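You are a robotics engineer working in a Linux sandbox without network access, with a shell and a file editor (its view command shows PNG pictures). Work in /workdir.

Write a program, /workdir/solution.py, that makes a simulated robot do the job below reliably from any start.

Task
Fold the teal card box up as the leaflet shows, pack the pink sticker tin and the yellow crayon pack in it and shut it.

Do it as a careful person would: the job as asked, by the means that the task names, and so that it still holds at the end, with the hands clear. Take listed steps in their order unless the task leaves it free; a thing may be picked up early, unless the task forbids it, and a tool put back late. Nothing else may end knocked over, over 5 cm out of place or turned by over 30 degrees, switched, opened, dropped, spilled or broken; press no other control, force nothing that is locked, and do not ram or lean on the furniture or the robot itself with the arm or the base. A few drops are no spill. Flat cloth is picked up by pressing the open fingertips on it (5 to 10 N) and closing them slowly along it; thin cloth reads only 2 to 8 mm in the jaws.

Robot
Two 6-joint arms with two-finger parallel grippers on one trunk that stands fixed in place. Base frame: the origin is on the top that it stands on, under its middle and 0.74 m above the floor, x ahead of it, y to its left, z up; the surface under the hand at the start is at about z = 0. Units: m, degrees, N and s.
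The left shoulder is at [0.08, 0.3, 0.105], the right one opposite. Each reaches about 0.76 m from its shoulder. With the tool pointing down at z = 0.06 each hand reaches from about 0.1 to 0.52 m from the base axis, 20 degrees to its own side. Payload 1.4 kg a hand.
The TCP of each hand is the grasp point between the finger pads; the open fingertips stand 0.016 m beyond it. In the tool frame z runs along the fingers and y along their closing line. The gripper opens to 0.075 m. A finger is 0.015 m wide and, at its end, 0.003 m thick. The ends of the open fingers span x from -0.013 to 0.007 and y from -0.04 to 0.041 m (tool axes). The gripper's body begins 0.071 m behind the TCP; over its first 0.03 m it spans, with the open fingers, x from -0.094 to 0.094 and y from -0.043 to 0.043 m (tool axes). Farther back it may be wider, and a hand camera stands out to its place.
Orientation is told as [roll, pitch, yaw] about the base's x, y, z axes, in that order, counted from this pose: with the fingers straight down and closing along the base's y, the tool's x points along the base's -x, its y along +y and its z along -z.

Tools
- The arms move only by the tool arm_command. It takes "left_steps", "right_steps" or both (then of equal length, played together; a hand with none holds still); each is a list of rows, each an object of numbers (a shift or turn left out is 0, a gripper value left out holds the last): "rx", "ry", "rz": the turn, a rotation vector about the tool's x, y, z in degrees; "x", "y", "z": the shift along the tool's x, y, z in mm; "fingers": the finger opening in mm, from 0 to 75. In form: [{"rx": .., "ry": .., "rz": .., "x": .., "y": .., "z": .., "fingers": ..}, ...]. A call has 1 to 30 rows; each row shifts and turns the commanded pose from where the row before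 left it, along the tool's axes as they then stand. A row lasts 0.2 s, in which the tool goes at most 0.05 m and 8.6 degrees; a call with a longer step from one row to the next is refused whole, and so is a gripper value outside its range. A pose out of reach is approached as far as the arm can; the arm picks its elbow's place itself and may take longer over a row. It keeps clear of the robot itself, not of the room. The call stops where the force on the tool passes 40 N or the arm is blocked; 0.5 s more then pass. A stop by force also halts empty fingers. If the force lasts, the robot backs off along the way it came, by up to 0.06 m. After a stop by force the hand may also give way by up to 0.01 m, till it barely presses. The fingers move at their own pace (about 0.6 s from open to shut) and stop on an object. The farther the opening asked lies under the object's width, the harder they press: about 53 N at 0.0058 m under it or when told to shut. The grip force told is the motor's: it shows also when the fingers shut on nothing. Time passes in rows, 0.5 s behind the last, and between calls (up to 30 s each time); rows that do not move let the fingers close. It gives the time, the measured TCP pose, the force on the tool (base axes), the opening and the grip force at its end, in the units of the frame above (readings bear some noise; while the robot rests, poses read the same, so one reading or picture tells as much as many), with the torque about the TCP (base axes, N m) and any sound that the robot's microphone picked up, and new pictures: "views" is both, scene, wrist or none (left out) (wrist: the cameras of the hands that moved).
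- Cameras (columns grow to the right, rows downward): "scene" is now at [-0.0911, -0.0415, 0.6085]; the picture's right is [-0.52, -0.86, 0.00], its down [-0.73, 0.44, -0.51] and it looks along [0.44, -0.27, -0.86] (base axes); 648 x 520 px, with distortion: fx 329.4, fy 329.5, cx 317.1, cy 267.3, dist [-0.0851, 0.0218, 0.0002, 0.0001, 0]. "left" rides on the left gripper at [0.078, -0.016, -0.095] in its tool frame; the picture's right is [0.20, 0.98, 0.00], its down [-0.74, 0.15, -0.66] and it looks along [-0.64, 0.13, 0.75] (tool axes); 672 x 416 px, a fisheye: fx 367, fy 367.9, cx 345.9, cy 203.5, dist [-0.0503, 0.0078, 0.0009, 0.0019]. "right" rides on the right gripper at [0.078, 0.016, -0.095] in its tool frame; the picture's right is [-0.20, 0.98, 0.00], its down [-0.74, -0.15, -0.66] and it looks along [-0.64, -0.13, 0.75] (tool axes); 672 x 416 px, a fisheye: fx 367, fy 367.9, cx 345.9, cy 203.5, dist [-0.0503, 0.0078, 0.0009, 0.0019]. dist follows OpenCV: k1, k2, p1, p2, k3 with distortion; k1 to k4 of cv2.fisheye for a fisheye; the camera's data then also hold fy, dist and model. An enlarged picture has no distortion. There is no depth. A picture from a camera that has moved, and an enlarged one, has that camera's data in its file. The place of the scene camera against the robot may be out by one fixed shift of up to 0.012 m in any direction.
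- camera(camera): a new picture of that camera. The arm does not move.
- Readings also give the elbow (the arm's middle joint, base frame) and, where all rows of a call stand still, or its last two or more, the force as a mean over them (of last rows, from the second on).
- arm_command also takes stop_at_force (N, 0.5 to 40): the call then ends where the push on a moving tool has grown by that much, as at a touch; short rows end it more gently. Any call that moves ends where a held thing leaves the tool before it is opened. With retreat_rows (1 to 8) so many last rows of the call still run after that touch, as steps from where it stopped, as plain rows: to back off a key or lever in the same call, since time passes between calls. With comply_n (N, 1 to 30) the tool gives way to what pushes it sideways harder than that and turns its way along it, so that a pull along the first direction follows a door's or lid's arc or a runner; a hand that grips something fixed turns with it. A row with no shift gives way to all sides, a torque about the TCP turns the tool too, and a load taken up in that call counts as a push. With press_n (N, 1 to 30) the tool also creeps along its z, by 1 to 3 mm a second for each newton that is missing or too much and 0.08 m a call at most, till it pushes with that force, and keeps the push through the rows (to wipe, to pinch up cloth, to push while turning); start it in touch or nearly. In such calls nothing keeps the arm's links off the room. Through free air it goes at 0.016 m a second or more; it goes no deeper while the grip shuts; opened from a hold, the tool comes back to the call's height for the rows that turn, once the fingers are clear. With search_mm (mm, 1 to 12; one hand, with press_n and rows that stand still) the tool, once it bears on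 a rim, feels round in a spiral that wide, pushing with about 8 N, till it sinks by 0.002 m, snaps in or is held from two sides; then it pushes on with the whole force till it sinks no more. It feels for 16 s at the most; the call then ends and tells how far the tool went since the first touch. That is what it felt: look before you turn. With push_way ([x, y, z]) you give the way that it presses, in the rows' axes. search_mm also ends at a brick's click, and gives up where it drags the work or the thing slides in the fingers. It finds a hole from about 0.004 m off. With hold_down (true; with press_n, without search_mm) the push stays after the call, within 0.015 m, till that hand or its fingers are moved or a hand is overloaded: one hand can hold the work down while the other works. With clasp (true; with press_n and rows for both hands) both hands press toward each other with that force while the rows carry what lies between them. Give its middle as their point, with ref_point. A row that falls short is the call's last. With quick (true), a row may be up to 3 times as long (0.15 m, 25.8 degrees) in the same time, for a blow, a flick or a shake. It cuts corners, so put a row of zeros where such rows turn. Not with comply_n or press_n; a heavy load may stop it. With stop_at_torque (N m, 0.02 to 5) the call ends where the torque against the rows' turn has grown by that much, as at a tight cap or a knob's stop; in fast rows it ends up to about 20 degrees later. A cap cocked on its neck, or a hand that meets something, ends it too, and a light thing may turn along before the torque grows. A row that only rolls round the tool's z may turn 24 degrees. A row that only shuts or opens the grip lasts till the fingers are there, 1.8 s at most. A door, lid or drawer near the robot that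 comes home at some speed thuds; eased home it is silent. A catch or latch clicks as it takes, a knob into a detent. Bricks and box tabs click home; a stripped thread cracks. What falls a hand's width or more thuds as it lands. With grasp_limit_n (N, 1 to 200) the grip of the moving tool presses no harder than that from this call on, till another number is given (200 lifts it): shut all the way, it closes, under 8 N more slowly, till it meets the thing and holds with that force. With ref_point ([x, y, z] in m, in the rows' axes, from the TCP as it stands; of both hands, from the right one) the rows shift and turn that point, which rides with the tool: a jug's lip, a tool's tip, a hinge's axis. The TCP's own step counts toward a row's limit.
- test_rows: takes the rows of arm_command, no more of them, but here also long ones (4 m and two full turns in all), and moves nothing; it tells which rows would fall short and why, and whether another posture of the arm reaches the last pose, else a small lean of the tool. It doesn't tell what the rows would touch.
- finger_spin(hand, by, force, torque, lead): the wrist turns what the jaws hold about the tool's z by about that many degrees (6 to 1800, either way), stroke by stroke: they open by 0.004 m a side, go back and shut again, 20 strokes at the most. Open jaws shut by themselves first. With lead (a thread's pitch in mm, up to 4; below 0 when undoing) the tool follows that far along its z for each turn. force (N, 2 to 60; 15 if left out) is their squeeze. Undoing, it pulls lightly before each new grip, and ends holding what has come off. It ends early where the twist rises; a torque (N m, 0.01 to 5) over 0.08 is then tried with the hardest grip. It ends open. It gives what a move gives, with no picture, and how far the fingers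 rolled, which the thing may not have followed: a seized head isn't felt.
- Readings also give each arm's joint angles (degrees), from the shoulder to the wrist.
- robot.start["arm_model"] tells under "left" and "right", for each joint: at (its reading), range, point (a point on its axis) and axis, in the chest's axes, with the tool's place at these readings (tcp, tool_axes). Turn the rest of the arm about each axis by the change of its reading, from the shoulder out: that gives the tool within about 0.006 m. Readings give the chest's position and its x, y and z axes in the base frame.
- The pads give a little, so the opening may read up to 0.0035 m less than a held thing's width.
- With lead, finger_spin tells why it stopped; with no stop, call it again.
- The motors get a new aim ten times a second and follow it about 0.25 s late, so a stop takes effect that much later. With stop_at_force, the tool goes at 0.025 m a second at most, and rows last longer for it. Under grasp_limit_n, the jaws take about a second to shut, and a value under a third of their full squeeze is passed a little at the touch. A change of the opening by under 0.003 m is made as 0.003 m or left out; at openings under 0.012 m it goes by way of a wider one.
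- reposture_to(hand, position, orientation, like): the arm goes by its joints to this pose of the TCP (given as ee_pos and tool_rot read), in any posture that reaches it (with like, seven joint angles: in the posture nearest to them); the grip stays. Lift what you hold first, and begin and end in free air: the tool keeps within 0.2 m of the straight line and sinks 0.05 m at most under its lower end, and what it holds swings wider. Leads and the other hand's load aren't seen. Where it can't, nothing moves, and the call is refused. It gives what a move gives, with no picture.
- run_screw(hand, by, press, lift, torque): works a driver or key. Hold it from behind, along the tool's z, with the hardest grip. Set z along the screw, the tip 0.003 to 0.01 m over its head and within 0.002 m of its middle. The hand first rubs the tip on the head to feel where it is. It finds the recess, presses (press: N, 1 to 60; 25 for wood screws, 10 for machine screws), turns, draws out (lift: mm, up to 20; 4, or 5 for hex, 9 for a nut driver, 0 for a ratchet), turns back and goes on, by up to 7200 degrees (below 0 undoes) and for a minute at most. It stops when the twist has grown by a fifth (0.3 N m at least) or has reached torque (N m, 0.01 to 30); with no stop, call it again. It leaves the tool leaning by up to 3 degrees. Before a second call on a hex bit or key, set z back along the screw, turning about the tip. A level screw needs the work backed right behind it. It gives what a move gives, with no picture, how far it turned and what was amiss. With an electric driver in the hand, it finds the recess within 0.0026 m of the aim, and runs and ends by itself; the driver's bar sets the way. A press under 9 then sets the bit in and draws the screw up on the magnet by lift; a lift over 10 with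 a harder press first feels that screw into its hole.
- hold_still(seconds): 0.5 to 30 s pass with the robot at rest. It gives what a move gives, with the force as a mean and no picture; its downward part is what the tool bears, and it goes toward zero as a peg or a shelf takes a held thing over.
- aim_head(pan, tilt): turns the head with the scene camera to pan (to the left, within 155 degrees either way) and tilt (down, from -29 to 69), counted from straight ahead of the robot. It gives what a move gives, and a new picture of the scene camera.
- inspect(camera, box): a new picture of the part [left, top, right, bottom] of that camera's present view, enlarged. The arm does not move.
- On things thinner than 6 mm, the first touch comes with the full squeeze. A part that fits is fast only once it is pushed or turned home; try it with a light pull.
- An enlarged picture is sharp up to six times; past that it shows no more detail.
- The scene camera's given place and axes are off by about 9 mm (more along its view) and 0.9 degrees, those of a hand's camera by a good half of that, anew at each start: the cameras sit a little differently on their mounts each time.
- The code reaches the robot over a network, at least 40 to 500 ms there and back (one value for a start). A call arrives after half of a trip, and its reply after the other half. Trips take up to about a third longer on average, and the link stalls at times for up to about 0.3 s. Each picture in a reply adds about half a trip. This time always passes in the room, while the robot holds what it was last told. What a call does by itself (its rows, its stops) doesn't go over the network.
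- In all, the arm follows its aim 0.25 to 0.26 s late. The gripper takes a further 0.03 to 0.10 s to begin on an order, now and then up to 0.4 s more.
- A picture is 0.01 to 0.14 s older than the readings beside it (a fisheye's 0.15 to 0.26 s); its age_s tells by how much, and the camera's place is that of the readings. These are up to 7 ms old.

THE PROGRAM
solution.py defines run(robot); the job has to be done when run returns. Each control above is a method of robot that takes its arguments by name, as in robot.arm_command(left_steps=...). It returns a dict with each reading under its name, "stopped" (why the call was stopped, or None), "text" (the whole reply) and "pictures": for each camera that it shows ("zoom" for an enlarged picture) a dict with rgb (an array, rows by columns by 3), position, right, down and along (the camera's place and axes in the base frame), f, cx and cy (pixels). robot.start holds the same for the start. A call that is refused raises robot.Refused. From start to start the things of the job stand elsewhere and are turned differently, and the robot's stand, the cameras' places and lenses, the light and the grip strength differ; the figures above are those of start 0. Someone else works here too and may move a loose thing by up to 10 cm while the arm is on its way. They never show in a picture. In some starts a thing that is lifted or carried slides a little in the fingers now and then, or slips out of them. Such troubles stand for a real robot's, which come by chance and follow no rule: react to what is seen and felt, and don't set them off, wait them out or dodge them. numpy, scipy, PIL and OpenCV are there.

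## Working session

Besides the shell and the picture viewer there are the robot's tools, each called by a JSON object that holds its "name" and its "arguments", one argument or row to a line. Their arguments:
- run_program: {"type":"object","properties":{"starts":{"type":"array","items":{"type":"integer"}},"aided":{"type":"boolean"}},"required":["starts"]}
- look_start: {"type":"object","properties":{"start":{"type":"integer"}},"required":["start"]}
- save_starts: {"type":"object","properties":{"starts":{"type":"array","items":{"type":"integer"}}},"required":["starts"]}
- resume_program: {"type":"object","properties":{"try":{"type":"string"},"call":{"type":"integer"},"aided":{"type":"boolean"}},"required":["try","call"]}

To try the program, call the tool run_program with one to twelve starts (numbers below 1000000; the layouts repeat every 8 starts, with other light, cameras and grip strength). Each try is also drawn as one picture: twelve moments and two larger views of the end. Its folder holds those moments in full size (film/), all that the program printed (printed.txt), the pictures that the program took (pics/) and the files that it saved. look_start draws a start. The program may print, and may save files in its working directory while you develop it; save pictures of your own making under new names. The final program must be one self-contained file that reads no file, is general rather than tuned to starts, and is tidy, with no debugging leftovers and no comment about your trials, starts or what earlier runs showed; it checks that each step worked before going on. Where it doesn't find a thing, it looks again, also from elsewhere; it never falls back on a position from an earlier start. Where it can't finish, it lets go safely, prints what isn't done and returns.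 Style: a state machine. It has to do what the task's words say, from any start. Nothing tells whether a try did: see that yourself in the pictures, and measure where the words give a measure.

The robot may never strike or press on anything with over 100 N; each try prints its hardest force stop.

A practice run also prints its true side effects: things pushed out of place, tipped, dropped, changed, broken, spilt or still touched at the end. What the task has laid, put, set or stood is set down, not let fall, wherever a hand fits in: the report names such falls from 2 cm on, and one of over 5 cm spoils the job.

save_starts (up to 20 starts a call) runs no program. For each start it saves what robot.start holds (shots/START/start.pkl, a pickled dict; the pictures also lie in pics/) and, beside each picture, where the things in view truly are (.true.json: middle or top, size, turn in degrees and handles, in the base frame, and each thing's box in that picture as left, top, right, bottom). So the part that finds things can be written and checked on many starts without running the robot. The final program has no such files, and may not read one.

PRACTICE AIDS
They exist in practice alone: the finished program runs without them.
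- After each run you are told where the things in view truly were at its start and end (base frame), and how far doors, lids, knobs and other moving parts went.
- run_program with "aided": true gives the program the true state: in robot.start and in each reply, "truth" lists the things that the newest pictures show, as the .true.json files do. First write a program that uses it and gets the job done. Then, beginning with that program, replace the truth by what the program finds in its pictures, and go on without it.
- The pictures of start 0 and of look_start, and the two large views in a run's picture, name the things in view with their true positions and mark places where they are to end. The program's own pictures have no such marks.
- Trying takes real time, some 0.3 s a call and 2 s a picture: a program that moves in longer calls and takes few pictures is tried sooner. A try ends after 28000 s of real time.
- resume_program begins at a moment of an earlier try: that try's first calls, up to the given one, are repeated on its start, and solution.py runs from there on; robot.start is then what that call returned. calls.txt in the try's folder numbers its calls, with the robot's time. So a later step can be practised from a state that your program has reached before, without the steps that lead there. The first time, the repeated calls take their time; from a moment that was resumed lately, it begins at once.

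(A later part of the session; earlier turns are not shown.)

{"name": "run_program", "arguments": {
  "starts": [40,41,42,43,44,45,46,47,49,50,51,55],
  "aided": true
}}

```text
start 40: the program ran to its end; ended at 1675 s after 680 calls; force stops 1, the hardest at 45 N; side effects: none; picture: runs/086_start40/film.png
truly, at the start (base frame, m): teal card box middle [0.156, -0.147, 0.002], turned 5.0 degrees; pink sticker tin middle [0.079, -0.51, 0.009], turned -1.0 degrees; teal card box inside top [0.156, -0.145, 0.003], turned 5.0 degrees; yellow crayon pack middle [0.233, -0.492, 0.008], turned -22.0 degrees; teal card box inner wall middle [0.172, -0.321, 0.002], turned to -0.0 degrees (shut 90.0, open 0.0); teal card box wall top middle [0.169, -0.289, 0.002], turned to -0.0 degrees (shut 90.0, open 0.0); teal card box right lid wing middle [0.244, 0.082, 0.002], turned to 0.0 degrees (shut 90.0, open 0.0); teal card box front wall middle [0.166, -0.257, 0.002], turned to -0.0 degrees (shut 90.0, open 0.0); teal card box left front ear middle [0.046, -0.265, 0.002], turned to -0.0 degrees (shut 90.0, open 0.0); teal card box lid flap middle [0.126, 0.169, 0.002], turned to 0.0 degrees (shut 90.0, open 0.0); teal card box right front ear middle [0.286, -0.243, 0.002], turned to -0.0 degrees (shut 90.0, open 0.0); teal card box lid middle [0.136, 0.069, 0.002], turned to 0.0 degrees (shut 90.0, open 0.0); teal card box right back ear middle [0.266, -0.028, 0.002], turned to 0.0 degrees (shut 90.0, open 0.0); teal card box left side middle [0.036, -0.158, 0.002], turned to 0.0 degrees (shut 90.0, open 0.0); teal card box back wall middle [0.145, -0.036, 0.002], turned to -0.0 degrees (shut 90.0, open 0.0); teal card box right side middle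 [0.276, -0.135, 0.002], turned to -0.0 degrees (shut 90.0, open 0.0)
truly, at the end (base frame, m): teal card box middle [0.297, -0.043, 0.002], turned -14.0 degrees; card box leaflet middle [0.471, -0.211, 0.133], turned -108.0 degrees; teal card box wall top middle [0.279, -0.119, 0.059], turned to 92.6 degrees (shut 90.0, open 0.0); teal card box front wall middle [0.278, -0.122, 0.031], turned to 89.5 degrees (shut 90.0, open 0.0); teal card box lid flap middle [0.28, -0.111, 0.039], turned to 88.9 degrees (shut 90.0, open 0.0); teal card box inner wall middle [0.279, -0.115, 0.031], turned to 86.7 degrees (shut 90.0, open 0.0); teal card box left front ear middle [0.218, -0.104, 0.031], turned to 89.6 degrees (shut 90.0, open 0.0); teal card box left back ear middle [0.255, 0.048, 0.031], turned to 91.1 degrees (shut 90.0, open 0.0); teal card box lid middle [0.299, -0.036, 0.061], turned to 90.8 degrees (shut 90.0, open 0.0); teal card box back wall middle [0.317, 0.038, 0.031], turned to 87.9 degrees (shut 90.0, open 0.0); teal card box right lid wing middle [0.38, -0.059, 0.039], turned to 97.4 degrees (shut 90.0, open 0.0); teal card box right side middle [0.386, -0.064, 0.031], turned to 89.6 degrees (shut 90.0, open 0.0); teal card box left lid wing middle [0.215, -0.019, 0.039], turned to 94.9 degrees (shut 90.0, open 0.0); teal card box right back ear middle [0.376, 0.018, 0.031], turned to 91.0 degrees (shut 90.0, open 0.0); teal card box left side middle [0.208, -0.021, 0.031], turned to 89.6 degrees (shut 90.0, open 0.0)
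truly, parts that move: teal card box inner wall turns from 90 (shut) to 0 (open) degrees: -0 at the start, -0 to 112 on the way, 86.7 at the end; teal card box wall top turns from 90 (shut) to 0 (open) degrees: -0 at the start, -0.7 to 95 on the way, 92.6 at the end; teal card box right lid wing turns from 90 (shut) to 0 (open) degrees: 0 at the start, 0 to 172 on the way, 97.4 at the end; teal card box front wall turns from 90 (shut) to 0 (open) degrees: -0 at the start, -0.1 to 90.5 on the way, 89.5 at the end; teal card box left front ear turns from 90 (shut) to 0 (open) degrees: -0 at the start, -78.9 to 159.7 on the way, 89.6 at the end; teal card box lid flap turns from 90 (shut) to 0 (open) degrees: 0 at the start, 0 to 114 on the way, 88.9 at the end; teal card box right front ear turns from 90 (shut) to 0 (open) degrees: -0 at the start, -37.5 to 162 on the way, 89.6 at the end; teal card box lid turns from 90 (shut) to 0 (open) degrees: 0 at the start, -5.4 to 90.8 on the way, 90.8 at the end
fold_sides: right arm: stopped in row 5 (right hand): the force on the tool passed its limit at 45 N (the readings are from after the stop); the commanded pose is now the measured one
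fold_sides: right arm: row 1 (row 1: the arm can't take that pose from this posture; short by 0.0 m and 4.0 degrees)
fold_sides: right arm: row 1 (row 1: the arm can't take that pose from this posture; short by 0.0 m and 3.0 degrees)
The box is folded, packed and shut.

start 41: the program ran to its end; ended at 1888 s after 765 calls; force stops 2, the hardest at 73 N; side effects: pressed on the robot itself with the arm or base; picture: runs/086_start41/film.png
truly, at the start (base frame, m): teal card box middle [0.189, 0.108, 0.002], turned 38.0 degrees; pink sticker tin middle [0.04, -0.155, 0.009], turned -18.0 degrees; teal card box inside top [0.188, 0.11, 0.003], turned 38.0 degrees; yellow crayon pack middle [0.303, -0.127, 0.008], turned 34.0 degrees; card box leaflet middle [0.497, 0.256, 0.133], turned -96.0 degrees; teal card box right side middle [0.284, 0.183, 0.002], turned to -0.0 degrees (shut 90.0, open 0.0); teal card box right back ear middle [0.217, 0.267, 0.002], turned to 0.0 degrees (shut 90.0, open 0.0); teal card box right front ear middle [0.35, 0.098, 0.002], turned to -0.0 degrees (shut 90.0, open 0.0); teal card box right lid wing middle [0.139, 0.349, 0.002], turned to 0.0 degrees (shut 90.0, open 0.0); teal card box inner wall middle [0.297, -0.029, 0.002], turned to -0.0 degrees (shut 90.0, open 0.0); teal card box back wall middle [0.12, 0.195, 0.002], turned to -0.0 degrees (shut 90.0, open 0.0); teal card box front wall middle [0.257, 0.021, 0.002], turned to -0.0 degrees (shut 90.0, open 0.0); teal card box wall top middle [0.277, -0.004, 0.002], turned to -0.0 degrees (shut 90.0, open 0.0); teal card box left front ear middle [0.161, -0.051, 0.002], turned to -0.0 degrees (shut 90.0, open 0.0); teal card box lid middle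 [0.055, 0.278, 0.002], turned to -0.0 degrees (shut 90.0, open 0.0); teal card box left side middle [0.094, 0.034, 0.002], turned to 0.0 degrees (shut 90.0, open 0.0)
truly, at the end (base frame, m): teal card box middle [0.312, -0.086, 0.002], turned 23.0 degrees; teal card box inside top [0.311, -0.084, 0.003], turned 23.0 degrees; teal card box left front ear middle [0.286, -0.183, 0.031], turned to 89.6 degrees (shut 90.0, open 0.0); teal card box wall top middle [0.343, -0.158, 0.059], turned to 91.2 degrees (shut 90.0, open 0.0); card box leaflet middle [0.498, 0.255, 0.133], turned -96.0 degrees; teal card box front wall middle [0.345, -0.161, 0.031], turned to 89.5 degrees (shut 90.0, open 0.0); teal card box inner wall middle [0.342, -0.154, 0.031], turned to 88.1 degrees (shut 90.0, open 0.0); teal card box lid flap middle [0.34, -0.15, 0.033], turned to 86.9 degrees (shut 90.0, open 0.0); teal card box left side middle [0.228, -0.122, 0.031], turned to 89.5 degrees (shut 90.0, open 0.0); teal card box left lid wing middle [0.232, -0.116, 0.036], turned to 94.0 degrees (shut 90.0, open 0.0); teal card box lid middle [0.309, -0.079, 0.058], turned to 92.9 degrees (shut 90.0, open 0.0); teal card box left back ear middle [0.224, -0.039, 0.031], turned to 89.7 degrees (shut 90.0, open 0.0); teal card box right lid wing middle [0.386, -0.049, 0.036], turned to 101.8 degrees (shut 90.0, open 0.0); teal card box right side middle [0.396, -0.05, 0.031], turned to 90.5 degrees (shut 90.0, open 0.0); teal card box back wall middle [0.279, -0.01, 0.031], turned to 87.9 degrees (shut 90.0, open 0.0); teal card box right back ear middle [0.338, 0.011, 0.03], turned to 89.5 degrees (shut 90.0, open 0.0)
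truly, parts that move: teal card box right side turns from 90 (shut) to 0 (open) degrees: -0 at the start, -0 to 151.4 on the way, 90.5 at the end; teal card box right back ear turns from 90 (shut) to 0 (open) degrees: 0 at the start, -45.2 to 172 on the way, 89.5 at the end; teal card box right front ear turns from 90 (shut) to 0 (open) degrees: -0 at the start, -45.3 to 155.6 on the way, 89.6 at the end; teal card box right lid wing turns from 90 (shut) to 0 (open) degrees: 0 at the start, 0 to 172 on the way, 101.8 at the end; teal card box inner wall turns from 90 (shut) to 0 (open) degrees: -0 at the start, -0 to 130.5 on the way, 88.1 at the end; teal card box back wall turns from 90 (shut) to 0 (open) degrees: -0 at the start, -1.7 to 90.5 on the way, 87.9 at the end; teal card box front wall turns from 90 (shut) to 0 (open) degrees: -0 at the start, -0.1 to 90.6 on the way, 89.5 at the end; teal card box wall top turns from 90 (shut) to 0 (open) degrees: -0 at the start, -1.3 to 94.9 on the way, 91.2 at the end
fold_sides: left arm: stopped in row 5 (left hand): the force on the tool passed its limit at 43 N (the readings are from after the stop); the commanded pose is now the measured one
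raise_back_wall: left arm: stopped in row 28 (left hand): the arm was blocked (forearm on the robot's body); the commanded pose is now the measured one
raise_back_wall: the holding hand has missed the box
raise_back_wall: the holding hand has missed the box
The box is folded, packed and shut.

start 42: the program ran to its end; ended at 1605 s after 691 calls; force stops 0; side effects: none; picture: runs/086_start42/film.png
truly, at the start (base frame, m): teal card box middle [0.165, 0.125, 0.002], turned 12.0 degrees; pink sticker tin middle [0.037, -0.107, 0.009], turned 11.0 degrees; teal card box inside top [0.165, 0.127, 0.003], turned 12.0 degrees; yellow crayon pack middle [0.219, -0.141, 0.008], turned 6.0 degrees; teal card box right back ear middle [0.261, 0.256, 0.002], turned to 0.0 degrees (shut 90.0, open 0.0); card box leaflet middle [0.459, 0.308, 0.133], turned -76.0 degrees; teal card box right lid wing middle [0.227, 0.363, 0.002], turned to 0.0 degrees (shut 90.0, open 0.0); teal card box right side middle [0.283, 0.15, 0.002], turned to -0.0 degrees (shut 90.0, open 0.0); teal card box back wall middle [0.142, 0.234, 0.002], turned to -0.0 degrees (shut 90.0, open 0.0); teal card box lid middle [0.12, 0.337, 0.002], turned to 0.0 degrees (shut 90.0, open 0.0); teal card box lid flap middle [0.1, 0.436, 0.002], turned to 0.0 degrees (shut 90.0, open 0.0); teal card box right front ear middle [0.305, 0.045, 0.002], turned to -0.0 degrees (shut 90.0, open 0.0); teal card box left lid wing middle [0.013, 0.318, 0.002], turned to 0.0 degrees (shut 90.0, open 0.0); teal card box left back ear middle [0.025, 0.206, 0.002], turned to 0.0 degrees (shut 90.0, open 0.0); teal card box front wall middle [0.188, 0.017, 0.002], turned to -0.0 degrees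 (shut 90.0, open 0.0); teal card box inner wall middle [0.202, -0.046, 0.002], turned to -0.0 degrees (shut 90.0, open 0.0)
truly, at the end (base frame, m): teal card box middle [0.352, -0.071, 0.002], turned 20.0 degrees; teal card box inside top [0.351, -0.07, 0.003], turned 20.0 degrees; yellow crayon pack middle [0.314, -0.082, 0.011], turned 110.0 degrees; card box leaflet middle [0.463, 0.312, 0.133], turned -74.0 degrees; teal card box left front ear middle [0.32, -0.166, 0.031], turned to 89.6 degrees (shut 90.0, open 0.0); teal card box wall top middle [0.379, -0.145, 0.06], turned to 90.4 degrees (shut 90.0, open 0.0); teal card box front wall middle [0.38, -0.148, 0.031], turned to 89.5 degrees (shut 90.0, open 0.0); teal card box inner wall middle [0.377, -0.141, 0.031], turned to 88.9 degrees (shut 90.0, open 0.0); teal card box lid flap middle [0.376, -0.137, 0.032], turned to 86.8 degrees (shut 90.0, open 0.0); teal card box left side middle [0.266, -0.102, 0.031], turned to 89.4 degrees (shut 90.0, open 0.0); teal card box left lid wing middle [0.27, -0.096, 0.036], turned to 94.0 degrees (shut 90.0, open 0.0); teal card box lid middle [0.35, -0.065, 0.058], turned to 93.1 degrees (shut 90.0, open 0.0); teal card box left back ear middle [0.267, -0.019, 0.031], turned to 89.5 degrees (shut 90.0, open 0.0); teal card box right lid wing middle [0.43, -0.039, 0.036], turned to 95.5 degrees (shut 90.0, open 0.0); teal card box right side middle [0.438, -0.04, 0.031], turned to 90.8 degrees (shut 90.0, open 0.0); teal card box back wall middle [0.324, 0.007, 0.031], turned to 87.9 degrees (shut 90.0, open 0.0)
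truly, parts that move: teal card box right back ear turns from 90 (shut) to 0 (open) degrees: 0 at the start, -78.5 to 172 on the way, 89.5 at the end; teal card box right lid wing turns from 90 (shut) to 0 (open) degrees: 0 at the start, 0 to 172 on the way, 95.5 at the end; teal card box right side turns from 90 (shut) to 0 (open) degrees: -0 at the start, -0 to 161.3 on the way, 90.8 at the end; teal card box back wall turns from 90 (shut) to 0 (open) degrees: -0 at the start, -6.4 to 90.5 on the way, 87.9 at the end; teal card box lid turns from 90 (shut) to 0 (open) degrees: 0 at the start, -8.8 to 93.1 on the way, 93.1 at the end; teal card box lid flap turns from 90 (shut) to 0 (open) degrees: 0 at the start, 0 to 107.8 on the way, 86.8 at the end; teal card box right front ear turns from 90 (shut) to 0 (open) degrees: -0 at the start, -78.5 to 162.9 on the way, 89.6 at the end; teal card box left lid wing turns from 90 (shut) to 0 (open) degrees: 0 at the start, -0.1 to 172 on the way, 94 at the end
fold_sides: left arm: row 1 (row 1: the arm can't take that pose from this posture; short by 0.0 m and 3.0 degrees)
fold_sides: left arm: row 1 (row 1: the arm can't take that pose from this posture; short by 0.0 m and 3.0 degrees)
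fold_sides: left arm: row 1 (row 1: the arm can't take that pose from this posture; short by 0.0 m and 4.0 degrees)
The box is folded, packed and shut.

start 43: the program ran to its end; ended at 1589 s after 658 calls; force stops 0; side effects: none; picture: runs/086_start43/film.png
truly, at the start (base frame, m): teal card box middle [0.19, 0.111, 0.002], turned -8.0 degrees; pink sticker tin middle [0.059, -0.168, 0.009], turned 31.0 degrees; teal card box inside top [0.19, 0.113, 0.003], turned -8.0 degrees; yellow crayon pack middle [0.21, -0.225, 0.008], turned 27.0 degrees; card box leaflet middle [0.52, 0.224, 0.133], turned -87.0 degrees; teal card box right lid wing middle [0.329, 0.313, 0.002], turned to 0.0 degrees (shut 90.0, open 0.0); teal card box right back ear middle [0.324, 0.201, 0.002], turned to 0.0 degrees (shut 90.0, open 0.0); teal card box lid middle [0.221, 0.325, 0.002], turned to 0.0 degrees (shut 90.0, open 0.0); teal card box back wall middle [0.206, 0.221, 0.002], turned to -0.0 degrees (shut 90.0, open 0.0); teal card box lid flap middle [0.235, 0.425, 0.002], turned to 0.0 degrees (shut 90.0, open 0.0); teal card box right side middle [0.309, 0.094, 0.002], turned to -0.0 degrees (shut 90.0, open 0.0); teal card box left lid wing middle [0.113, 0.344, 0.002], turned to 0.0 degrees (shut 90.0, open 0.0); teal card box right front ear middle [0.294, -0.012, 0.002], turned to -0.0 degrees (shut 90.0, open 0.0); teal card box left back ear middle [0.086, 0.235, 0.002], turned to 0.0 degrees (shut 90.0, open 0.0); teal card box inner wall middle [0.165, -0.062, 0.002], turned to -0.0 degrees (shut 90.0, open 0.0); teal card box wall top middle [0.17, -0.03, 0.002], turned to -0.0 degrees (shut 90.0, open 0.0)
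truly, at the end (base frame, m): teal card box middle [0.184, -0.026, 0.002], turned -34.0 degrees; pink sticker tin middle [0.222, -0.041, 0.012], turned 55.0 degrees; teal card box inside top [0.185, -0.024, 0.003], turned -34.0 degrees; card box leaflet middle [0.52, 0.224, 0.133], turned -87.0 degrees; teal card box wall top middle [0.14, -0.091, 0.059], turned to 91.1 degrees (shut 90.0, open 0.0); teal card box right side middle [0.26, -0.077, 0.031], turned to 89.5 degrees (shut 90.0, open 0.0); teal card box right lid wing middle [0.257, -0.07, 0.035], turned to 94.1 degrees (shut 90.0, open 0.0); teal card box front wall middle [0.138, -0.093, 0.031], turned to 89.5 degrees (shut 90.0, open 0.0); teal card box left back ear middle [0.177, 0.074, 0.031], turned to 89.5 degrees (shut 90.0, open 0.0); teal card box inner wall middle [0.142, -0.087, 0.031], turned to 88.2 degrees (shut 90.0, open 0.0); teal card box lid flap middle [0.145, -0.084, 0.031], turned to 86.3 degrees (shut 90.0, open 0.0); teal card box back wall middle [0.231, 0.043, 0.031], turned to 87.9 degrees (shut 90.0, open 0.0); teal card box lid middle [0.188, -0.02, 0.058], turned to 93.5 degrees (shut 90.0, open 0.0); teal card box right back ear middle [0.28, 0.004, 0.031], turned to 89.5 degrees (shut 90.0, open 0.0); teal card box left front ear middle [0.089, -0.056, 0.031], turned to 89.6 degrees (shut 90.0, open 0.0); teal card box left lid wing middle [0.116, 0.026, 0.035], turned to 93.3 degrees (shut 90.0, open 0.0)
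truly, parts that move: teal card box right lid wing turns from 90 (shut) to 0 (open) degrees: 0 at the start, 0 to 172 on the way, 94.1 at the end; teal card box right back ear turns from 90 (shut) to 0 (open) degrees: 0 at the start, -41.8 to 172 on the way, 89.5 at the end; teal card box lid turns from 90 (shut) to 0 (open) degrees: 0 at the start, -2.6 to 93.5 on the way, 93.5 at the end; teal card box back wall turns from 90 (shut) to 0 (open) degrees: -0 at the start, -1.5 to 90.5 on the way, 87.9 at the end; teal card box lid flap turns from 90 (shut) to 0 (open) degrees: 0 at the start, 0 to 105.3 on the way, 86.3 at the end; teal card box right side turns from 90 (shut) to 0 (open) degrees: -0 at the start, -0 to 150.9 on the way, 89.5 at the end; teal card box left lid wing turns from 90 (shut) to 0 (open) degrees: 0 at the start, 0 to 172 on the way, 93.3 at the end; teal card box right front ear turns from 90 (shut) to 0 (open) degrees: -0 at the start, -41.9 to 161.1 on the way, 89.6 at the end
The box is folded, packed and shut.

start 44: the program ran to its end; ended at 1683 s after 726 calls; force stops 0; side effects: none; picture: runs/086_start44/film.png
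truly, at the start (base frame, m): teal card box middle [0.175, 0.114, 0.002], turned 18.0 degrees; pink sticker tin middle [0.141, -0.159, 0.009], turned 3.0 degrees; teal card box inside top [0.175, 0.115, 0.003], turned 18.0 degrees; yellow crayon pack middle [0.315, -0.17, 0.008], turned 39.0 degrees; teal card box right back ear middle [0.257, 0.253, 0.002], turned to 0.0 degrees (shut 90.0, open 0.0); teal card box right lid wing middle [0.212, 0.356, 0.002], turned to 0.0 degrees (shut 90.0, open 0.0); teal card box right side middle [0.29, 0.151, 0.002], turned to -0.0 degrees (shut 90.0, open 0.0); teal card box back wall middle [0.141, 0.219, 0.002], turned to -0.0 degrees (shut 90.0, open 0.0); card box leaflet middle [0.49, 0.146, 0.133], turned -71.0 degrees; teal card box lid middle [0.109, 0.32, 0.002], turned to 0.0 degrees (shut 90.0, open 0.0); teal card box right front ear middle [0.323, 0.048, 0.002], turned to -0.0 degrees (shut 90.0, open 0.0); teal card box lid flap middle [0.078, 0.416, 0.002], turned to 0.0 degrees (shut 90.0, open 0.0); teal card box inner wall middle [0.229, -0.053, 0.002], turned to -0.0 degrees (shut 90.0, open 0.0); teal card box left lid wing middle [0.004, 0.289, 0.002], turned to 0.0 degrees (shut 90.0, open 0.0); teal card box left back ear middle [0.028, 0.179, 0.002], turned to 0.0 degrees (shut 90.0, open 0.0); teal card box front wall middle [0.209, 0.008, 0.002], turned to -0.0 degrees (shut 90.0, open 0.0)
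truly, at the end (base frame, m): teal card box middle [0.348, -0.095, 0.002], turned 9.0 degrees; pink sticker tin middle [0.308, -0.098, 0.012], turned 99.0 degrees; teal card box inside top [0.348, -0.093, 0.003], turned 9.0 degrees; teal card box left front ear middle [0.299, -0.182, 0.031], turned to 89.6 degrees (shut 90.0, open 0.0); teal card box wall top middle [0.36, -0.173, 0.06], turned to 90.1 degrees (shut 90.0, open 0.0); teal card box front wall middle [0.361, -0.176, 0.031], turned to 89.5 degrees (shut 90.0, open 0.0); teal card box inner wall middle [0.36, -0.169, 0.031], turned to 89.2 degrees (shut 90.0, open 0.0); teal card box lid flap middle [0.359, -0.164, 0.034], turned to 87.3 degrees (shut 90.0, open 0.0); teal card box left side middle [0.257, -0.11, 0.031], turned to 89.3 degrees (shut 90.0, open 0.0); teal card box left lid wing middle [0.263, -0.105, 0.037], turned to 93.3 degrees (shut 90.0, open 0.0); teal card box lid middle [0.347, -0.088, 0.059], turned to 92.5 degrees (shut 90.0, open 0.0); card box leaflet middle [0.49, 0.146, 0.133], turned -71.0 degrees; teal card box right lid wing middle [0.433, -0.078, 0.037], turned to 89.8 degrees (shut 90.0, open 0.0); teal card box right side middle [0.438, -0.081, 0.031], turned to 90.5 degrees (shut 90.0, open 0.0); teal card box left back ear middle [0.274, -0.027, 0.031], turned to 89.5 degrees (shut 90.0, open 0.0); teal card box back wall middle [0.335, -0.013, 0.031], turned to 87.9 degrees (shut 90.0, open 0.0)
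truly, parts that move: teal card box right back ear turns from 90 (shut) to 0 (open) degrees: 0 at the start, -78.7 to 172 on the way, 89.8 at the end; teal card box right lid wing turns from 90 (shut) to 0 (open) degrees: 0 at the start, 0 to 172 on the way, 89.8 at the end; teal card box right side turns from 90 (shut) to 0 (open) degrees: -0 at the start, -0 to 161.4 on the way, 90.5 at the end; teal card box back wall turns from 90 (shut) to 0 (open) degrees: -0 at the start, -2 to 90.4 on the way, 87.9 at the end; teal card box lid turns from 90 (shut) to 0 (open) degrees: 0 at the start, -2 to 92.5 on the way, 92.5 at the end; teal card box right front ear turns from 90 (shut) to 0 (open) degrees: -0 at the start, -78.7 to 163.1 on the way, 89.6 at the end; teal card box lid flap turns from 90 (shut) to 0 (open) degrees: 0 at the start, 0 to 113 on the way, 87.3 at the end; teal card box inner wall turns from 90 (shut) to 0 (open) degrees: -0 at the start, -0 to 123.6 on the way, 89.2 at the end
crease_lid_parts: left arm: row 1 (row 1: the arm can't take that pose from this posture; short by 0.0 m and 3.0 degrees)
The box is folded, packed and shut.

start 45: the program ran to its end; ended at 2307 s after 926 calls; force stops 1, the hardest at 49 N; side effects: none; picture: runs/086_start45/film.png
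truly, at the start (base frame, m): teal card box middle [0.184, -0.14, 0.002], turned -8.0 degrees; pink sticker tin middle [0.042, -0.456, 0.009], turned -19.0 degrees; teal card box inside top [0.184, -0.138, 0.003], turned -8.0 degrees; yellow crayon pack middle [0.234, -0.498, 0.008], turned -28.0 degrees; teal card box lid flap middle [0.231, 0.174, 0.002], turned to 0.0 degrees (shut 90.0, open 0.0); teal card box inner wall middle [0.159, -0.313, 0.002], turned to -0.0 degrees (shut 90.0, open 0.0); teal card box right lid wing middle [0.325, 0.062, 0.002], turned to 0.0 degrees (shut 90.0, open 0.0); teal card box wall top middle [0.163, -0.281, 0.002], turned to -0.0 degrees (shut 90.0, open 0.0); teal card box lid middle [0.216, 0.074, 0.002], turned to 0.0 degrees (shut 90.0, open 0.0); teal card box front wall middle [0.168, -0.249, 0.002], turned to -0.0 degrees (shut 90.0, open 0.0); teal card box right front ear middle [0.288, -0.264, 0.002], turned to -0.0 degrees (shut 90.0, open 0.0); teal card box left front ear middle [0.049, -0.228, 0.002], turned to -0.0 degrees (shut 90.0, open 0.0); teal card box left lid wing middle [0.108, 0.094, 0.002], turned to 0.0 degrees (shut 90.0, open 0.0); teal card box right back ear middle [0.319, -0.051, 0.002], turned to 0.0 degrees (shut 90.0, open 0.0); card box leaflet middle [0.527, -0.08, 0.133], turned -83.0 degrees; teal card box back wall middle [0.2, -0.03, 0.002], turned to -0.0 degrees (shut 90.0, open 0.0)
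truly, at the end (base frame, m): teal card box middle [0.252, 0.008, 0.002], turned -20.0 degrees; teal card box left back ear middle [0.221, 0.102, 0.03], turned to 91.4 degrees (shut 90.0, open 0.0); teal card box back wall middle [0.28, 0.086, 0.031], turned to 87.9 degrees (shut 90.0, open 0.0); teal card box wall top middle [0.225, -0.066, 0.06], turned to 88.5 degrees (shut 90.0, open 0.0); teal card box front wall middle [0.224, -0.069, 0.031], turned to 89.5 degrees (shut 90.0, open 0.0); teal card box inner wall middle [0.226, -0.062, 0.031], turned to 90.8 degrees (shut 90.0, open 0.0); teal card box right back ear middle [0.337, 0.06, 0.031], turned to 90.6 degrees (shut 90.0, open 0.0); teal card box lid flap middle [0.228, -0.058, 0.036], turned to 88.2 degrees (shut 90.0, open 0.0); teal card box left lid wing middle [0.173, 0.041, 0.038], turned to 93.6 degrees (shut 90.0, open 0.0); teal card box lid middle [0.254, 0.015, 0.06], turned to 91.6 degrees (shut 90.0, open 0.0); teal card box left side middle [0.167, 0.039, 0.031], turned to 90.9 degrees (shut 90.0, open 0.0); teal card box left front ear middle [0.167, -0.044, 0.03], turned to 89.6 degrees (shut 90.0, open 0.0); teal card box right side middle [0.338, -0.023, 0.031], turned to 89.2 degrees (shut 90.0, open 0.0); teal card box right lid wing middle [0.334, -0.018, 0.038], turned to 92.2 degrees (shut 90.0, open 0.0); card box leaflet middle [0.562, -0.073, 0.133], turned -84.0 degrees
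truly, parts that move: teal card box lid flap turns from 90 (shut) to 0 (open) degrees: 0 at the start, 0 to 123 on the way, 88.2 at the end; teal card box inner wall turns from 90 (shut) to 0 (open) degrees: -0 at the start, -0.1 to 139.1 on the way, 90.8 at the end; teal card box right lid wing turns from 90 (shut) to 0 (open) degrees: 0 at the start, 0 to 172 on the way, 92.2 at the end; teal card box wall top turns from 90 (shut) to 0 (open) degrees: -0 at the start, -1.1 to 91.8 on the way, 88.5 at the end; teal card box lid turns from 90 (shut) to 0 (open) degrees: 0 at the start, -4.4 to 91.6 on the way, 91.6 at the end; teal card box front wall turns from 90 (shut) to 0 (open) degrees: -0 at the start, -0.3 to 90.6 on the way, 89.5 at the end; teal card box right front ear turns from 90 (shut) to 0 (open) degrees: -0 at the start, -29.7 to 161 on the way, 89.6 at the end; teal card box left front ear turns from 90 (shut) to 0 (open) degrees: -0 at the start, -78.9 to 161.9 on the way, 89.6 at the end
fold_sides: right arm: stopped in row 5 (right hand): the force on the tool passed its limit at 49 N (the readings are from after the stop); the commanded pose is now the measured one
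fold_sides: left arm: row 1 (row 1: the arm can't take that pose from this posture; short by 0.0 m and 3.0 degrees)
fold_sides: left arm: row 1 (row 1: the arm can't take that pose from this posture; short by 0.0 m and 4.0 degrees)
fold_sides: left arm: row 1 (row 1: the arm can't take that pose from this posture; short by 0.0 m and 3.0 degrees)
fold_sides: left arm: row 1 (row 1: the arm can't take that pose from this posture; short by 0.0 m and 3.0 degrees)
fold_sides: left arm: row 1 (row 1: the arm can't take that pose from this posture; short by 0.0 m and 3.0 degrees)
The box is folded, packed and shut.

start 46: the program ran to its end; ended at 1477 s after 648 calls; force stops 1, the hardest at 40 N; side effects: none; picture: runs/086_start46/film.png
truly, at the start (base frame, m): teal card box middle [0.214, -0.122, 0.002], turned 1.0 degrees; pink sticker tin middle [0.169, -0.439, 0.009], turned 30.0 degrees; teal card box inside top [0.214, -0.12, 0.003], turned 1.0 degrees; yellow crayon pack middle [0.328, -0.404, 0.008], turned 32.0 degrees; teal card box right lid wing middle [0.321, 0.099, 0.002], turned to 0.0 degrees (shut 90.0, open 0.0); teal card box lid flap middle [0.211, 0.196, 0.002], turned to 0.0 degrees (shut 90.0, open 0.0); teal card box lid middle [0.212, 0.095, 0.002], turned to 0.0 degrees (shut 90.0, open 0.0); teal card box right back ear middle [0.334, -0.013, 0.002], turned to 0.0 degrees (shut 90.0, open 0.0); card box leaflet middle [0.515, -0.027, 0.133], turned -98.0 degrees; teal card box left lid wing middle [0.102, 0.097, 0.002], turned to 0.0 degrees (shut 90.0, open 0.0); teal card box back wall middle [0.213, -0.011, 0.002], turned to -0.0 degrees (shut 90.0, open 0.0); teal card box inner wall middle [0.216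, -0.297, 0.002], turned to -0.0 degrees (shut 90.0, open 0.0); teal card box wall top middle [0.216, -0.265, 0.002], turned to -0.0 degrees (shut 90.0, open 0.0); teal card box left front ear middle [0.095, -0.231, 0.002], turned to -0.0 degrees (shut 90.0, open 0.0); teal card box right side middle [0.335, -0.12, 0.002], turned to -0.0 degrees (shut 90.0, open 0.0); teal card box front wall middle [0.215, -0.232, 0.002], turned to -0.0 degrees (shut 90.0, open 0.0)
truly, at the end (base frame, m): teal card box middle [0.25, 0.015, 0.002], turned -25.0 degrees; teal card box left back ear middle [0.227, 0.112, 0.031], turned to 89.7 degrees (shut 90.0, open 0.0); teal card box back wall middle [0.285, 0.09, 0.031], turned to 87.9 degrees (shut 90.0, open 0.0); teal card box right back ear middle [0.339, 0.06, 0.03], turned to 89.5 degrees (shut 90.0, open 0.0); teal card box wall top middle [0.218, -0.057, 0.06], turned to 80.2 degrees (shut 90.0, open 0.0); teal card box front wall middle [0.216, -0.06, 0.031], turned to 89.6 degrees (shut 90.0, open 0.0); teal card box inner wall middle [0.219, -0.053, 0.032], turned to 98.9 degrees (shut 90.0, open 0.0); teal card box lid flap middle [0.221, -0.049, 0.035], turned to 87.6 degrees (shut 90.0, open 0.0); teal card box left lid wing middle [0.174, 0.054, 0.037], turned to 93.9 degrees (shut 90.0, open 0.0); teal card box lid middle [0.253, 0.021, 0.059], turned to 92.2 degrees (shut 90.0, open 0.0); teal card box left side middle [0.167, 0.053, 0.031], turned to 89.3 degrees (shut 90.0, open 0.0); teal card box right side middle [0.333, -0.024, 0.031], turned to 90.7 degrees (shut 90.0, open 0.0); teal card box right lid wing middle [0.329, -0.018, 0.037], turned to 95.9 degrees (shut 90.0, open 0.0); teal card box left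 front ear middle [0.161, -0.03, 0.031], turned to 89.6 degrees (shut 90.0, open 0.0); card box leaflet middle [0.516, -0.027, 0.133], turned -98.0 degrees
truly, parts that move: teal card box right lid wing turns from 90 (shut) to 0 (open) degrees: 0 at the start, 0 to 172 on the way, 95.9 at the end; teal card box lid flap turns from 90 (shut) to 0 (open) degrees: 0 at the start, 0 to 116.9 on the way, 87.6 at the end; teal card box lid turns from 90 (shut) to 0 (open) degrees: 0 at the start, -4.6 to 92.2 on the way, 92.2 at the end; teal card box right back ear turns from 90 (shut) to 0 (open) degrees: 0 at the start, -78 to 172.1 on the way, 89.5 at the end; teal card box left lid wing turns from 90 (shut) to 0 (open) degrees: 0 at the start, 0 to 172 on the way, 93.9 at the end; teal card box back wall turns from 90 (shut) to 0 (open) degrees: -0 at the start, -1.7 to 90.4 on the way, 87.9 at the end; teal card box inner wall turns from 90 (shut) to 0 (open) degrees: -0 at the start, -0 to 113.8 on the way, 98.9 at the end; teal card box wall top turns from 90 (shut) to 0 (open) degrees: -0 at the start, -0.5 to 81.7 on the way, 80.2 at the end
fold_sides: left arm: stopped in row 1 (left hand): the force on the tool passed its limit at 40 N (the readings are from after the stop); the commanded pose is now the measured one
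roll_inner_wall: right arm: row 4 (row 4: the arm would meet the other arm; short by 0.007 m and 0.0 degrees)
The box is folded, packed and shut.

start 47: the program ran to its end; ended at 1750 s after 787 calls; force stops 2, the hardest at 50 N; side effects: none; picture: runs/086_start47/film.png
truly, at the start (base frame, m): teal card box middle [0.261, -0.219, 0.002], turned 52.0 degrees; pink sticker tin middle [0.365, -0.549, 0.009], turned 10.0 degrees; teal card box inside top [0.26, -0.218, 0.003], turned 52.0 degrees; yellow crayon pack middle [0.508, -0.425, 0.008], turned 57.0 degrees; teal card box left front ear middle [0.273, -0.38, 0.002], turned to -0.0 degrees (shut 90.0, open 0.0); teal card box left side middle [0.188, -0.315, 0.002], turned to 0.0 degrees (shut 90.0, open 0.0); teal card box left back ear middle [0.103, -0.249, 0.002], turned to 0.0 degrees (shut 90.0, open 0.0); teal card box front wall middle [0.349, -0.287, 0.002], turned to -0.0 degrees (shut 90.0, open 0.0); card box leaflet middle [0.46, -0.025, 0.133], turned -54.0 degrees; teal card box wall top middle [0.375, -0.307, 0.002], turned to -0.0 degrees (shut 90.0, open 0.0); teal card box right lid wing middle [0.154, 0.002, 0.002], turned to 0.0 degrees (shut 90.0, open 0.0); teal card box inner wall middle [0.4, -0.326, 0.002], turned to -0.0 degrees (shut 90.0, open 0.0); teal card box right back ear middle [0.25, -0.058, 0.002], turned to 0.0 degrees (shut 90.0, open 0.0); teal card box back wall middle [0.174, -0.151, 0.002], turned to -0.0 degrees (shut 90.0, open 0.0); teal card box left lid wing middle [0.021, -0.171, 0.002], turned to 0.0 degrees (shut 90.0, open 0.0); teal card box right side middle [0.335, -0.124, 0.002], turned to -0.0 degrees (shut 90.0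, open 0.0)
truly, at the end (base frame, m): teal card box middle [0.321, -0.242, 0.002], turned 30.0 degrees; pink sticker tin middle [0.29, -0.26, 0.012], turned 120.0 degrees; teal card box inside top [0.32, -0.241, 0.003], turned 30.0 degrees; yellow crayon pack middle [0.607, -0.547, 0.008], turned 58.0 degrees; teal card box wall top middle [0.361, -0.31, 0.059], turned to 93.3 degrees (shut 90.0, open 0.0); teal card box front wall middle [0.362, -0.313, 0.031], turned to 89.5 degrees (shut 90.0, open 0.0); teal card box inner wall middle [0.359, -0.307, 0.031], turned to 86.0 degrees (shut 90.0, open 0.0); teal card box left side middle [0.242, -0.288, 0.031], turned to 89.9 degrees (shut 90.0, open 0.0); teal card box right front ear middle [0.414, -0.279, 0.03], turned to 89.6 degrees (shut 90.0, open 0.0); teal card box lid flap middle [0.207, -0.046, 0.174], turned to 47.1 degrees (shut 90.0, open 0.0); teal card box left back ear middle [0.229, -0.207, 0.031], turned to 92.4 degrees (shut 90.0, open 0.0); teal card box right lid wing middle [0.312, -0.056, 0.109], turned to 94.4 degrees (shut 90.0, open 0.0); teal card box right side middle [0.4, -0.196, 0.031], turned to 90.1 degrees (shut 90.0, open 0.0); teal card box left lid wing middle [0.163, -0.143, 0.109], turned to 89.7 degrees (shut 90.0, open 0.0); teal card box back wall middle [0.268, -0.151, 0.018], turned to 34.1 degrees (shut 90.0, open 0.0); teal card box right back ear middle [0.336, -0.144, 0.03], turned to 91.2 degrees (shut 90.0, open 0.0)
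truly, parts that move: teal card box left front ear turns from 90 (shut) to 0 (open) degrees: -0 at the start, -29.5 to 152.8 on the way, 89.6 at the end; teal card box left side turns from 90 (shut) to 0 (open) degrees: 0 at the start, 0 to 149.6 on the way, 89.9 at the end; teal card box left back ear turns from 90 (shut) to 0 (open) degrees: 0 at the start, -38.1 to 172 on the way, 92.4 at the end; teal card box front wall turns from 90 (shut) to 0 (open) degrees: -0 at the start, -0.4 to 90.5 on the way, 89.5 at the end; teal card box wall top turns from 90 (shut) to 0 (open) degrees: -0 at the start, -0 to 94.6 on the way, 93.3 at the end; teal card box right lid wing turns from 90 (shut) to 0 (open) degrees: 0 at the start, 0 to 172 on the way, 94.4 at the end; teal card box inner wall turns from 90 (shut) to 0 (open) degrees: -0 at the start, -0.1 to 112 on the way, 86 at the end; teal card box right back ear turns from 90 (shut) to 0 (open) degrees: 0 at the start, -78 to 172 on the way, 91.2 at the end
fold_sides: right arm: stopped in row 2 (right hand): the force on the tool passed its limit at 50 N (the readings are from after the stop); the commanded pose is now the measured one
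turn_ears: right arm: row 1 (row 1: the arm can't take that pose from this posture; short by 0.0 m and 6.0 degrees)
crease_lid_parts: right arm: stopped in row 4 (right hand): the force on the tool passed its limit at 43 N (the readings are from after the stop); the commanded pose is now the measured one
pack: no hand can reach
pack: no hand can reach
pack: no hand can reach
pack: no hand can reach
pack: no hand can reach
pack: no hand can reach
pack: no hand can reach
pack: no hand can reach
pack: no hand can reach
pack: no hand can reach
pack: the yellow crayon pack has withstood 10 tries
Not done: pack, shut

start 49: the program ran to its end; ended at 2117 s after 761 calls; force stops 0; side effects: none; picture: runs/086_start49/film.png
truly, at the start (base frame, m): teal card box middle [0.189, 0.108, 0.002], turned 38.0 degrees; pink sticker tin middle [0.04, -0.155, 0.009], turned -18.0 degrees; teal card box inside top [0.188, 0.11, 0.003], turned 38.0 degrees; yellow crayon pack middle [0.303, -0.127, 0.008], turned 34.0 degrees; card box leaflet middle [0.497, 0.256, 0.133], turned -96.0 degrees; teal card box right side middle [0.284, 0.183, 0.002], turned to -0.0 degrees (shut 90.0, open 0.0); teal card box right back ear middle [0.217, 0.267, 0.002], turned to 0.0 degrees (shut 90.0, open 0.0); teal card box right front ear middle [0.35, 0.098, 0.002], turned to -0.0 degrees (shut 90.0, open 0.0); teal card box right lid wing middle [0.139, 0.349, 0.002], turned to 0.0 degrees (shut 90.0, open 0.0); teal card box inner wall middle [0.297, -0.029, 0.002], turned to -0.0 degrees (shut 90.0, open 0.0); teal card box back wall middle [0.12, 0.195, 0.002], turned to -0.0 degrees (shut 90.0, open 0.0); teal card box front wall middle [0.257, 0.021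, 0.002], turned to -0.0 degrees (shut 90.0, open 0.0); teal card box wall top middle [0.277, -0.004, 0.002], turned to -0.0 degrees (shut 90.0, open 0.0); teal card box left front ear middle [0.161, -0.051, 0.002], turned to -0.0 degrees (shut 90.0, open 0.0); teal card box lid middle [0.055, 0.278, 0.002], turned to -0.0 degrees (shut 90.0, open 0.0); teal card box left side middle [0.094, 0.034, 0.002], turned to 0.0 degrees (shut 90.0, open 0.0)
truly, at the end (base frame, m): teal card box middle [0.335, -0.074, 0.002], turned 57.0 degrees; pink sticker tin middle [0.028, -0.249, 0.009], turned -26.0 degrees; teal card box inside top [0.334, -0.073, 0.003], turned 57.0 degrees; yellow crayon pack middle [0.307, -0.367, 0.008], turned 33.0 degrees; card box leaflet middle [0.499, 0.257, 0.133], turned -95.0 degrees; teal card box left side middle [0.286, -0.151, 0.031], turned to 90.4 degrees (shut 90.0, open 0.0); teal card box left front ear middle [0.368, -0.168, 0.03], turned to 89.6 degrees (shut 90.0, open 0.0); teal card box right lid wing middle [0.242, 0.086, 0.11], turned to 96.1 degrees (shut 90.0, open 0.0); teal card box wall top middle [0.401, -0.116, 0.06], turned to 90.7 degrees (shut 90.0, open 0.0); teal card box front wall middle [0.404, -0.118, 0.031], turned to 89.5 degrees (shut 90.0, open 0.0); teal card box inner wall middle [0.398, -0.114, 0.031], turned to 88.6 degrees (shut 90.0, open 0.0); teal card box left back ear middle [0.237, -0.084, 0.03], turned to 91.8 degrees (shut 90.0, open 0.0); teal card box lid flap middle [0.146, 0.047, 0.175], turned to 51.0 degrees (shut 90.0, open 0.0); teal card box left lid wing middle [0.15, -0.057, 0.11], turned to 95.0 degrees (shut 90.0, open 0.0); teal card box lid middle [0.184, 0.023, 0.093],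 turned to 14.9 degrees (shut 90.0, open 0.0); teal card box right front ear middle [0.434, -0.064, 0.03], turned to 89.6 degrees (shut 90.0, open 0.0)
truly, parts that move: teal card box right side turns from 90 (shut) to 0 (open) degrees: -0 at the start, -0 to 161.3 on the way, 90.8 at the end; teal card box right back ear turns from 90 (shut) to 0 (open) degrees: 0 at the start, -78.5 to 172 on the way, 92.4 at the end; teal card box right front ear turns from 90 (shut) to 0 (open) degrees: -0 at the start, -78.5 to 160.7 on the way, 89.6 at the end; teal card box right lid wing turns from 90 (shut) to 0 (open) degrees: 0 at the start, 0 to 172 on the way, 96.1 at the end; teal card box inner wall turns from 90 (shut) to 0 (open) degrees: -0 at the start, -0 to 123.7 on the way, 88.6 at the end; teal card box back wall turns from 90 (shut) to 0 (open) degrees: -0 at the start, -2.7 to 90.5 on the way, 34.4 at the end; teal card box front wall turns from 90 (shut) to 0 (open) degrees: -0 at the start, -0.2 to 90.5 on the way, 89.5 at the end; teal card box wall top turns from 90 (shut) to 0 (open) degrees: -0 at the start, -0.8 to 92.4 on the way, 90.7 at the end
make_room: the pink sticker tin is not under the hand
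crease_lid_parts: right arm: row 1 (row 1: the arm can't take that pose from this posture; short by 0.0 m and 3.0 degrees)
pack: no hand can reach
pack: no hand can reach
pack: no hand can reach
pack: no hand can reach
pack: no hand can reach
pack: no hand can reach
pack: no hand can reach
pack: no hand can reach
pack: no hand can reach
pack: no hand can reach
pack: the pink sticker tin has withstood 10 tries
Not done: pack, shut

start 50: the program ran to its end; ended at 2664 s after 933 calls; force stops 0; side effects: none; picture: runs/086_start50/film.png
truly, at the start (base frame, m): teal card box middle [0.165, 0.125, 0.002], turned 12.0 degrees; pink sticker tin middle [0.037, -0.107, 0.009], turned 11.0 degrees; teal card box inside top [0.165, 0.127, 0.003], turned 12.0 degrees; yellow crayon pack middle [0.219, -0.141, 0.008], turned 6.0 degrees; teal card box right back ear middle [0.261, 0.256, 0.002], turned to 0.0 degrees (shut 90.0, open 0.0); card box leaflet middle [0.459, 0.308, 0.133], turned -76.0 degrees; teal card box right lid wing middle [0.227, 0.363, 0.002], turned to 0.0 degrees (shut 90.0, open 0.0); teal card box right side middle [0.283, 0.15, 0.002], turned to -0.0 degrees (shut 90.0, open 0.0); teal card box back wall middle [0.142, 0.234, 0.002], turned to -0.0 degrees (shut 90.0, open 0.0); teal card box lid middle [0.12, 0.337, 0.002], turned to 0.0 degrees (shut 90.0, open 0.0); teal card box lid flap middle [0.1, 0.436, 0.002], turned to 0.0 degrees (shut 90.0, open 0.0); teal card box right front ear middle [0.305, 0.045, 0.002], turned to -0.0 degrees (shut 90.0, open 0.0); teal card box left lid wing middle [0.013, 0.318, 0.002], turned to 0.0 degrees (shut 90.0, open 0.0); teal card box left back ear middle [0.025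, 0.206, 0.002], turned to 0.0 degrees (shut 90.0, open 0.0); teal card box front wall middle [0.188, 0.017, 0.002], turned to -0.0 degrees (shut 90.0, open 0.0); teal card box inner wall middle [0.202, -0.046, 0.002], turned to -0.0 degrees (shut 90.0, open 0.0)
truly, at the end (base frame, m): teal card box middle [0.332, -0.066, 0.002], turned 10.0 degrees; teal card box inside top [0.332, -0.065, 0.003], turned 10.0 degrees; card box leaflet middle [0.459, 0.308, 0.133], turned -76.0 degrees; teal card box wall top middle [0.346, -0.144, 0.059], turned to 92.1 degrees (shut 90.0, open 0.0); teal card box left front ear middle [0.285, -0.154, 0.03], turned to 89.6 degrees (shut 90.0, open 0.0); teal card box front wall middle [0.346, -0.147, 0.031], turned to 89.5 degrees (shut 90.0, open 0.0); teal card box inner wall middle [0.345, -0.14, 0.031], turned to 87.2 degrees (shut 90.0, open 0.0); teal card box lid flap middle [0.344, -0.136, 0.033], turned to 87.1 degrees (shut 90.0, open 0.0); teal card box left side middle [0.242, -0.082, 0.031], turned to 90.4 degrees (shut 90.0, open 0.0); teal card box left lid wing middle [0.248, -0.077, 0.036], turned to 93.8 degrees (shut 90.0, open 0.0); teal card box lid middle [0.331, -0.059, 0.059], turned to 92.8 degrees (shut 90.0, open 0.0); teal card box right lid wing middle [0.415, -0.048, 0.036], turned to 95.5 degrees (shut 90.0, open 0.0); teal card box right side middle [0.422, -0.051, 0.031], turned to 90.6 degrees (shut 90.0, open 0.0); teal card box left back ear middle [0.258, 0.0, 0.03], turned to 90.9 degrees (shut 90.0, open 0.0); teal card box back wall middle [0.318, 0.015, 0.031], turned to 87.9 degrees (shut 90.0, open 0.0); teal card box right back ear middle [0.38, 0.021, 0.03], turned to 90.8 degrees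 (shut 90.0, open 0.0)
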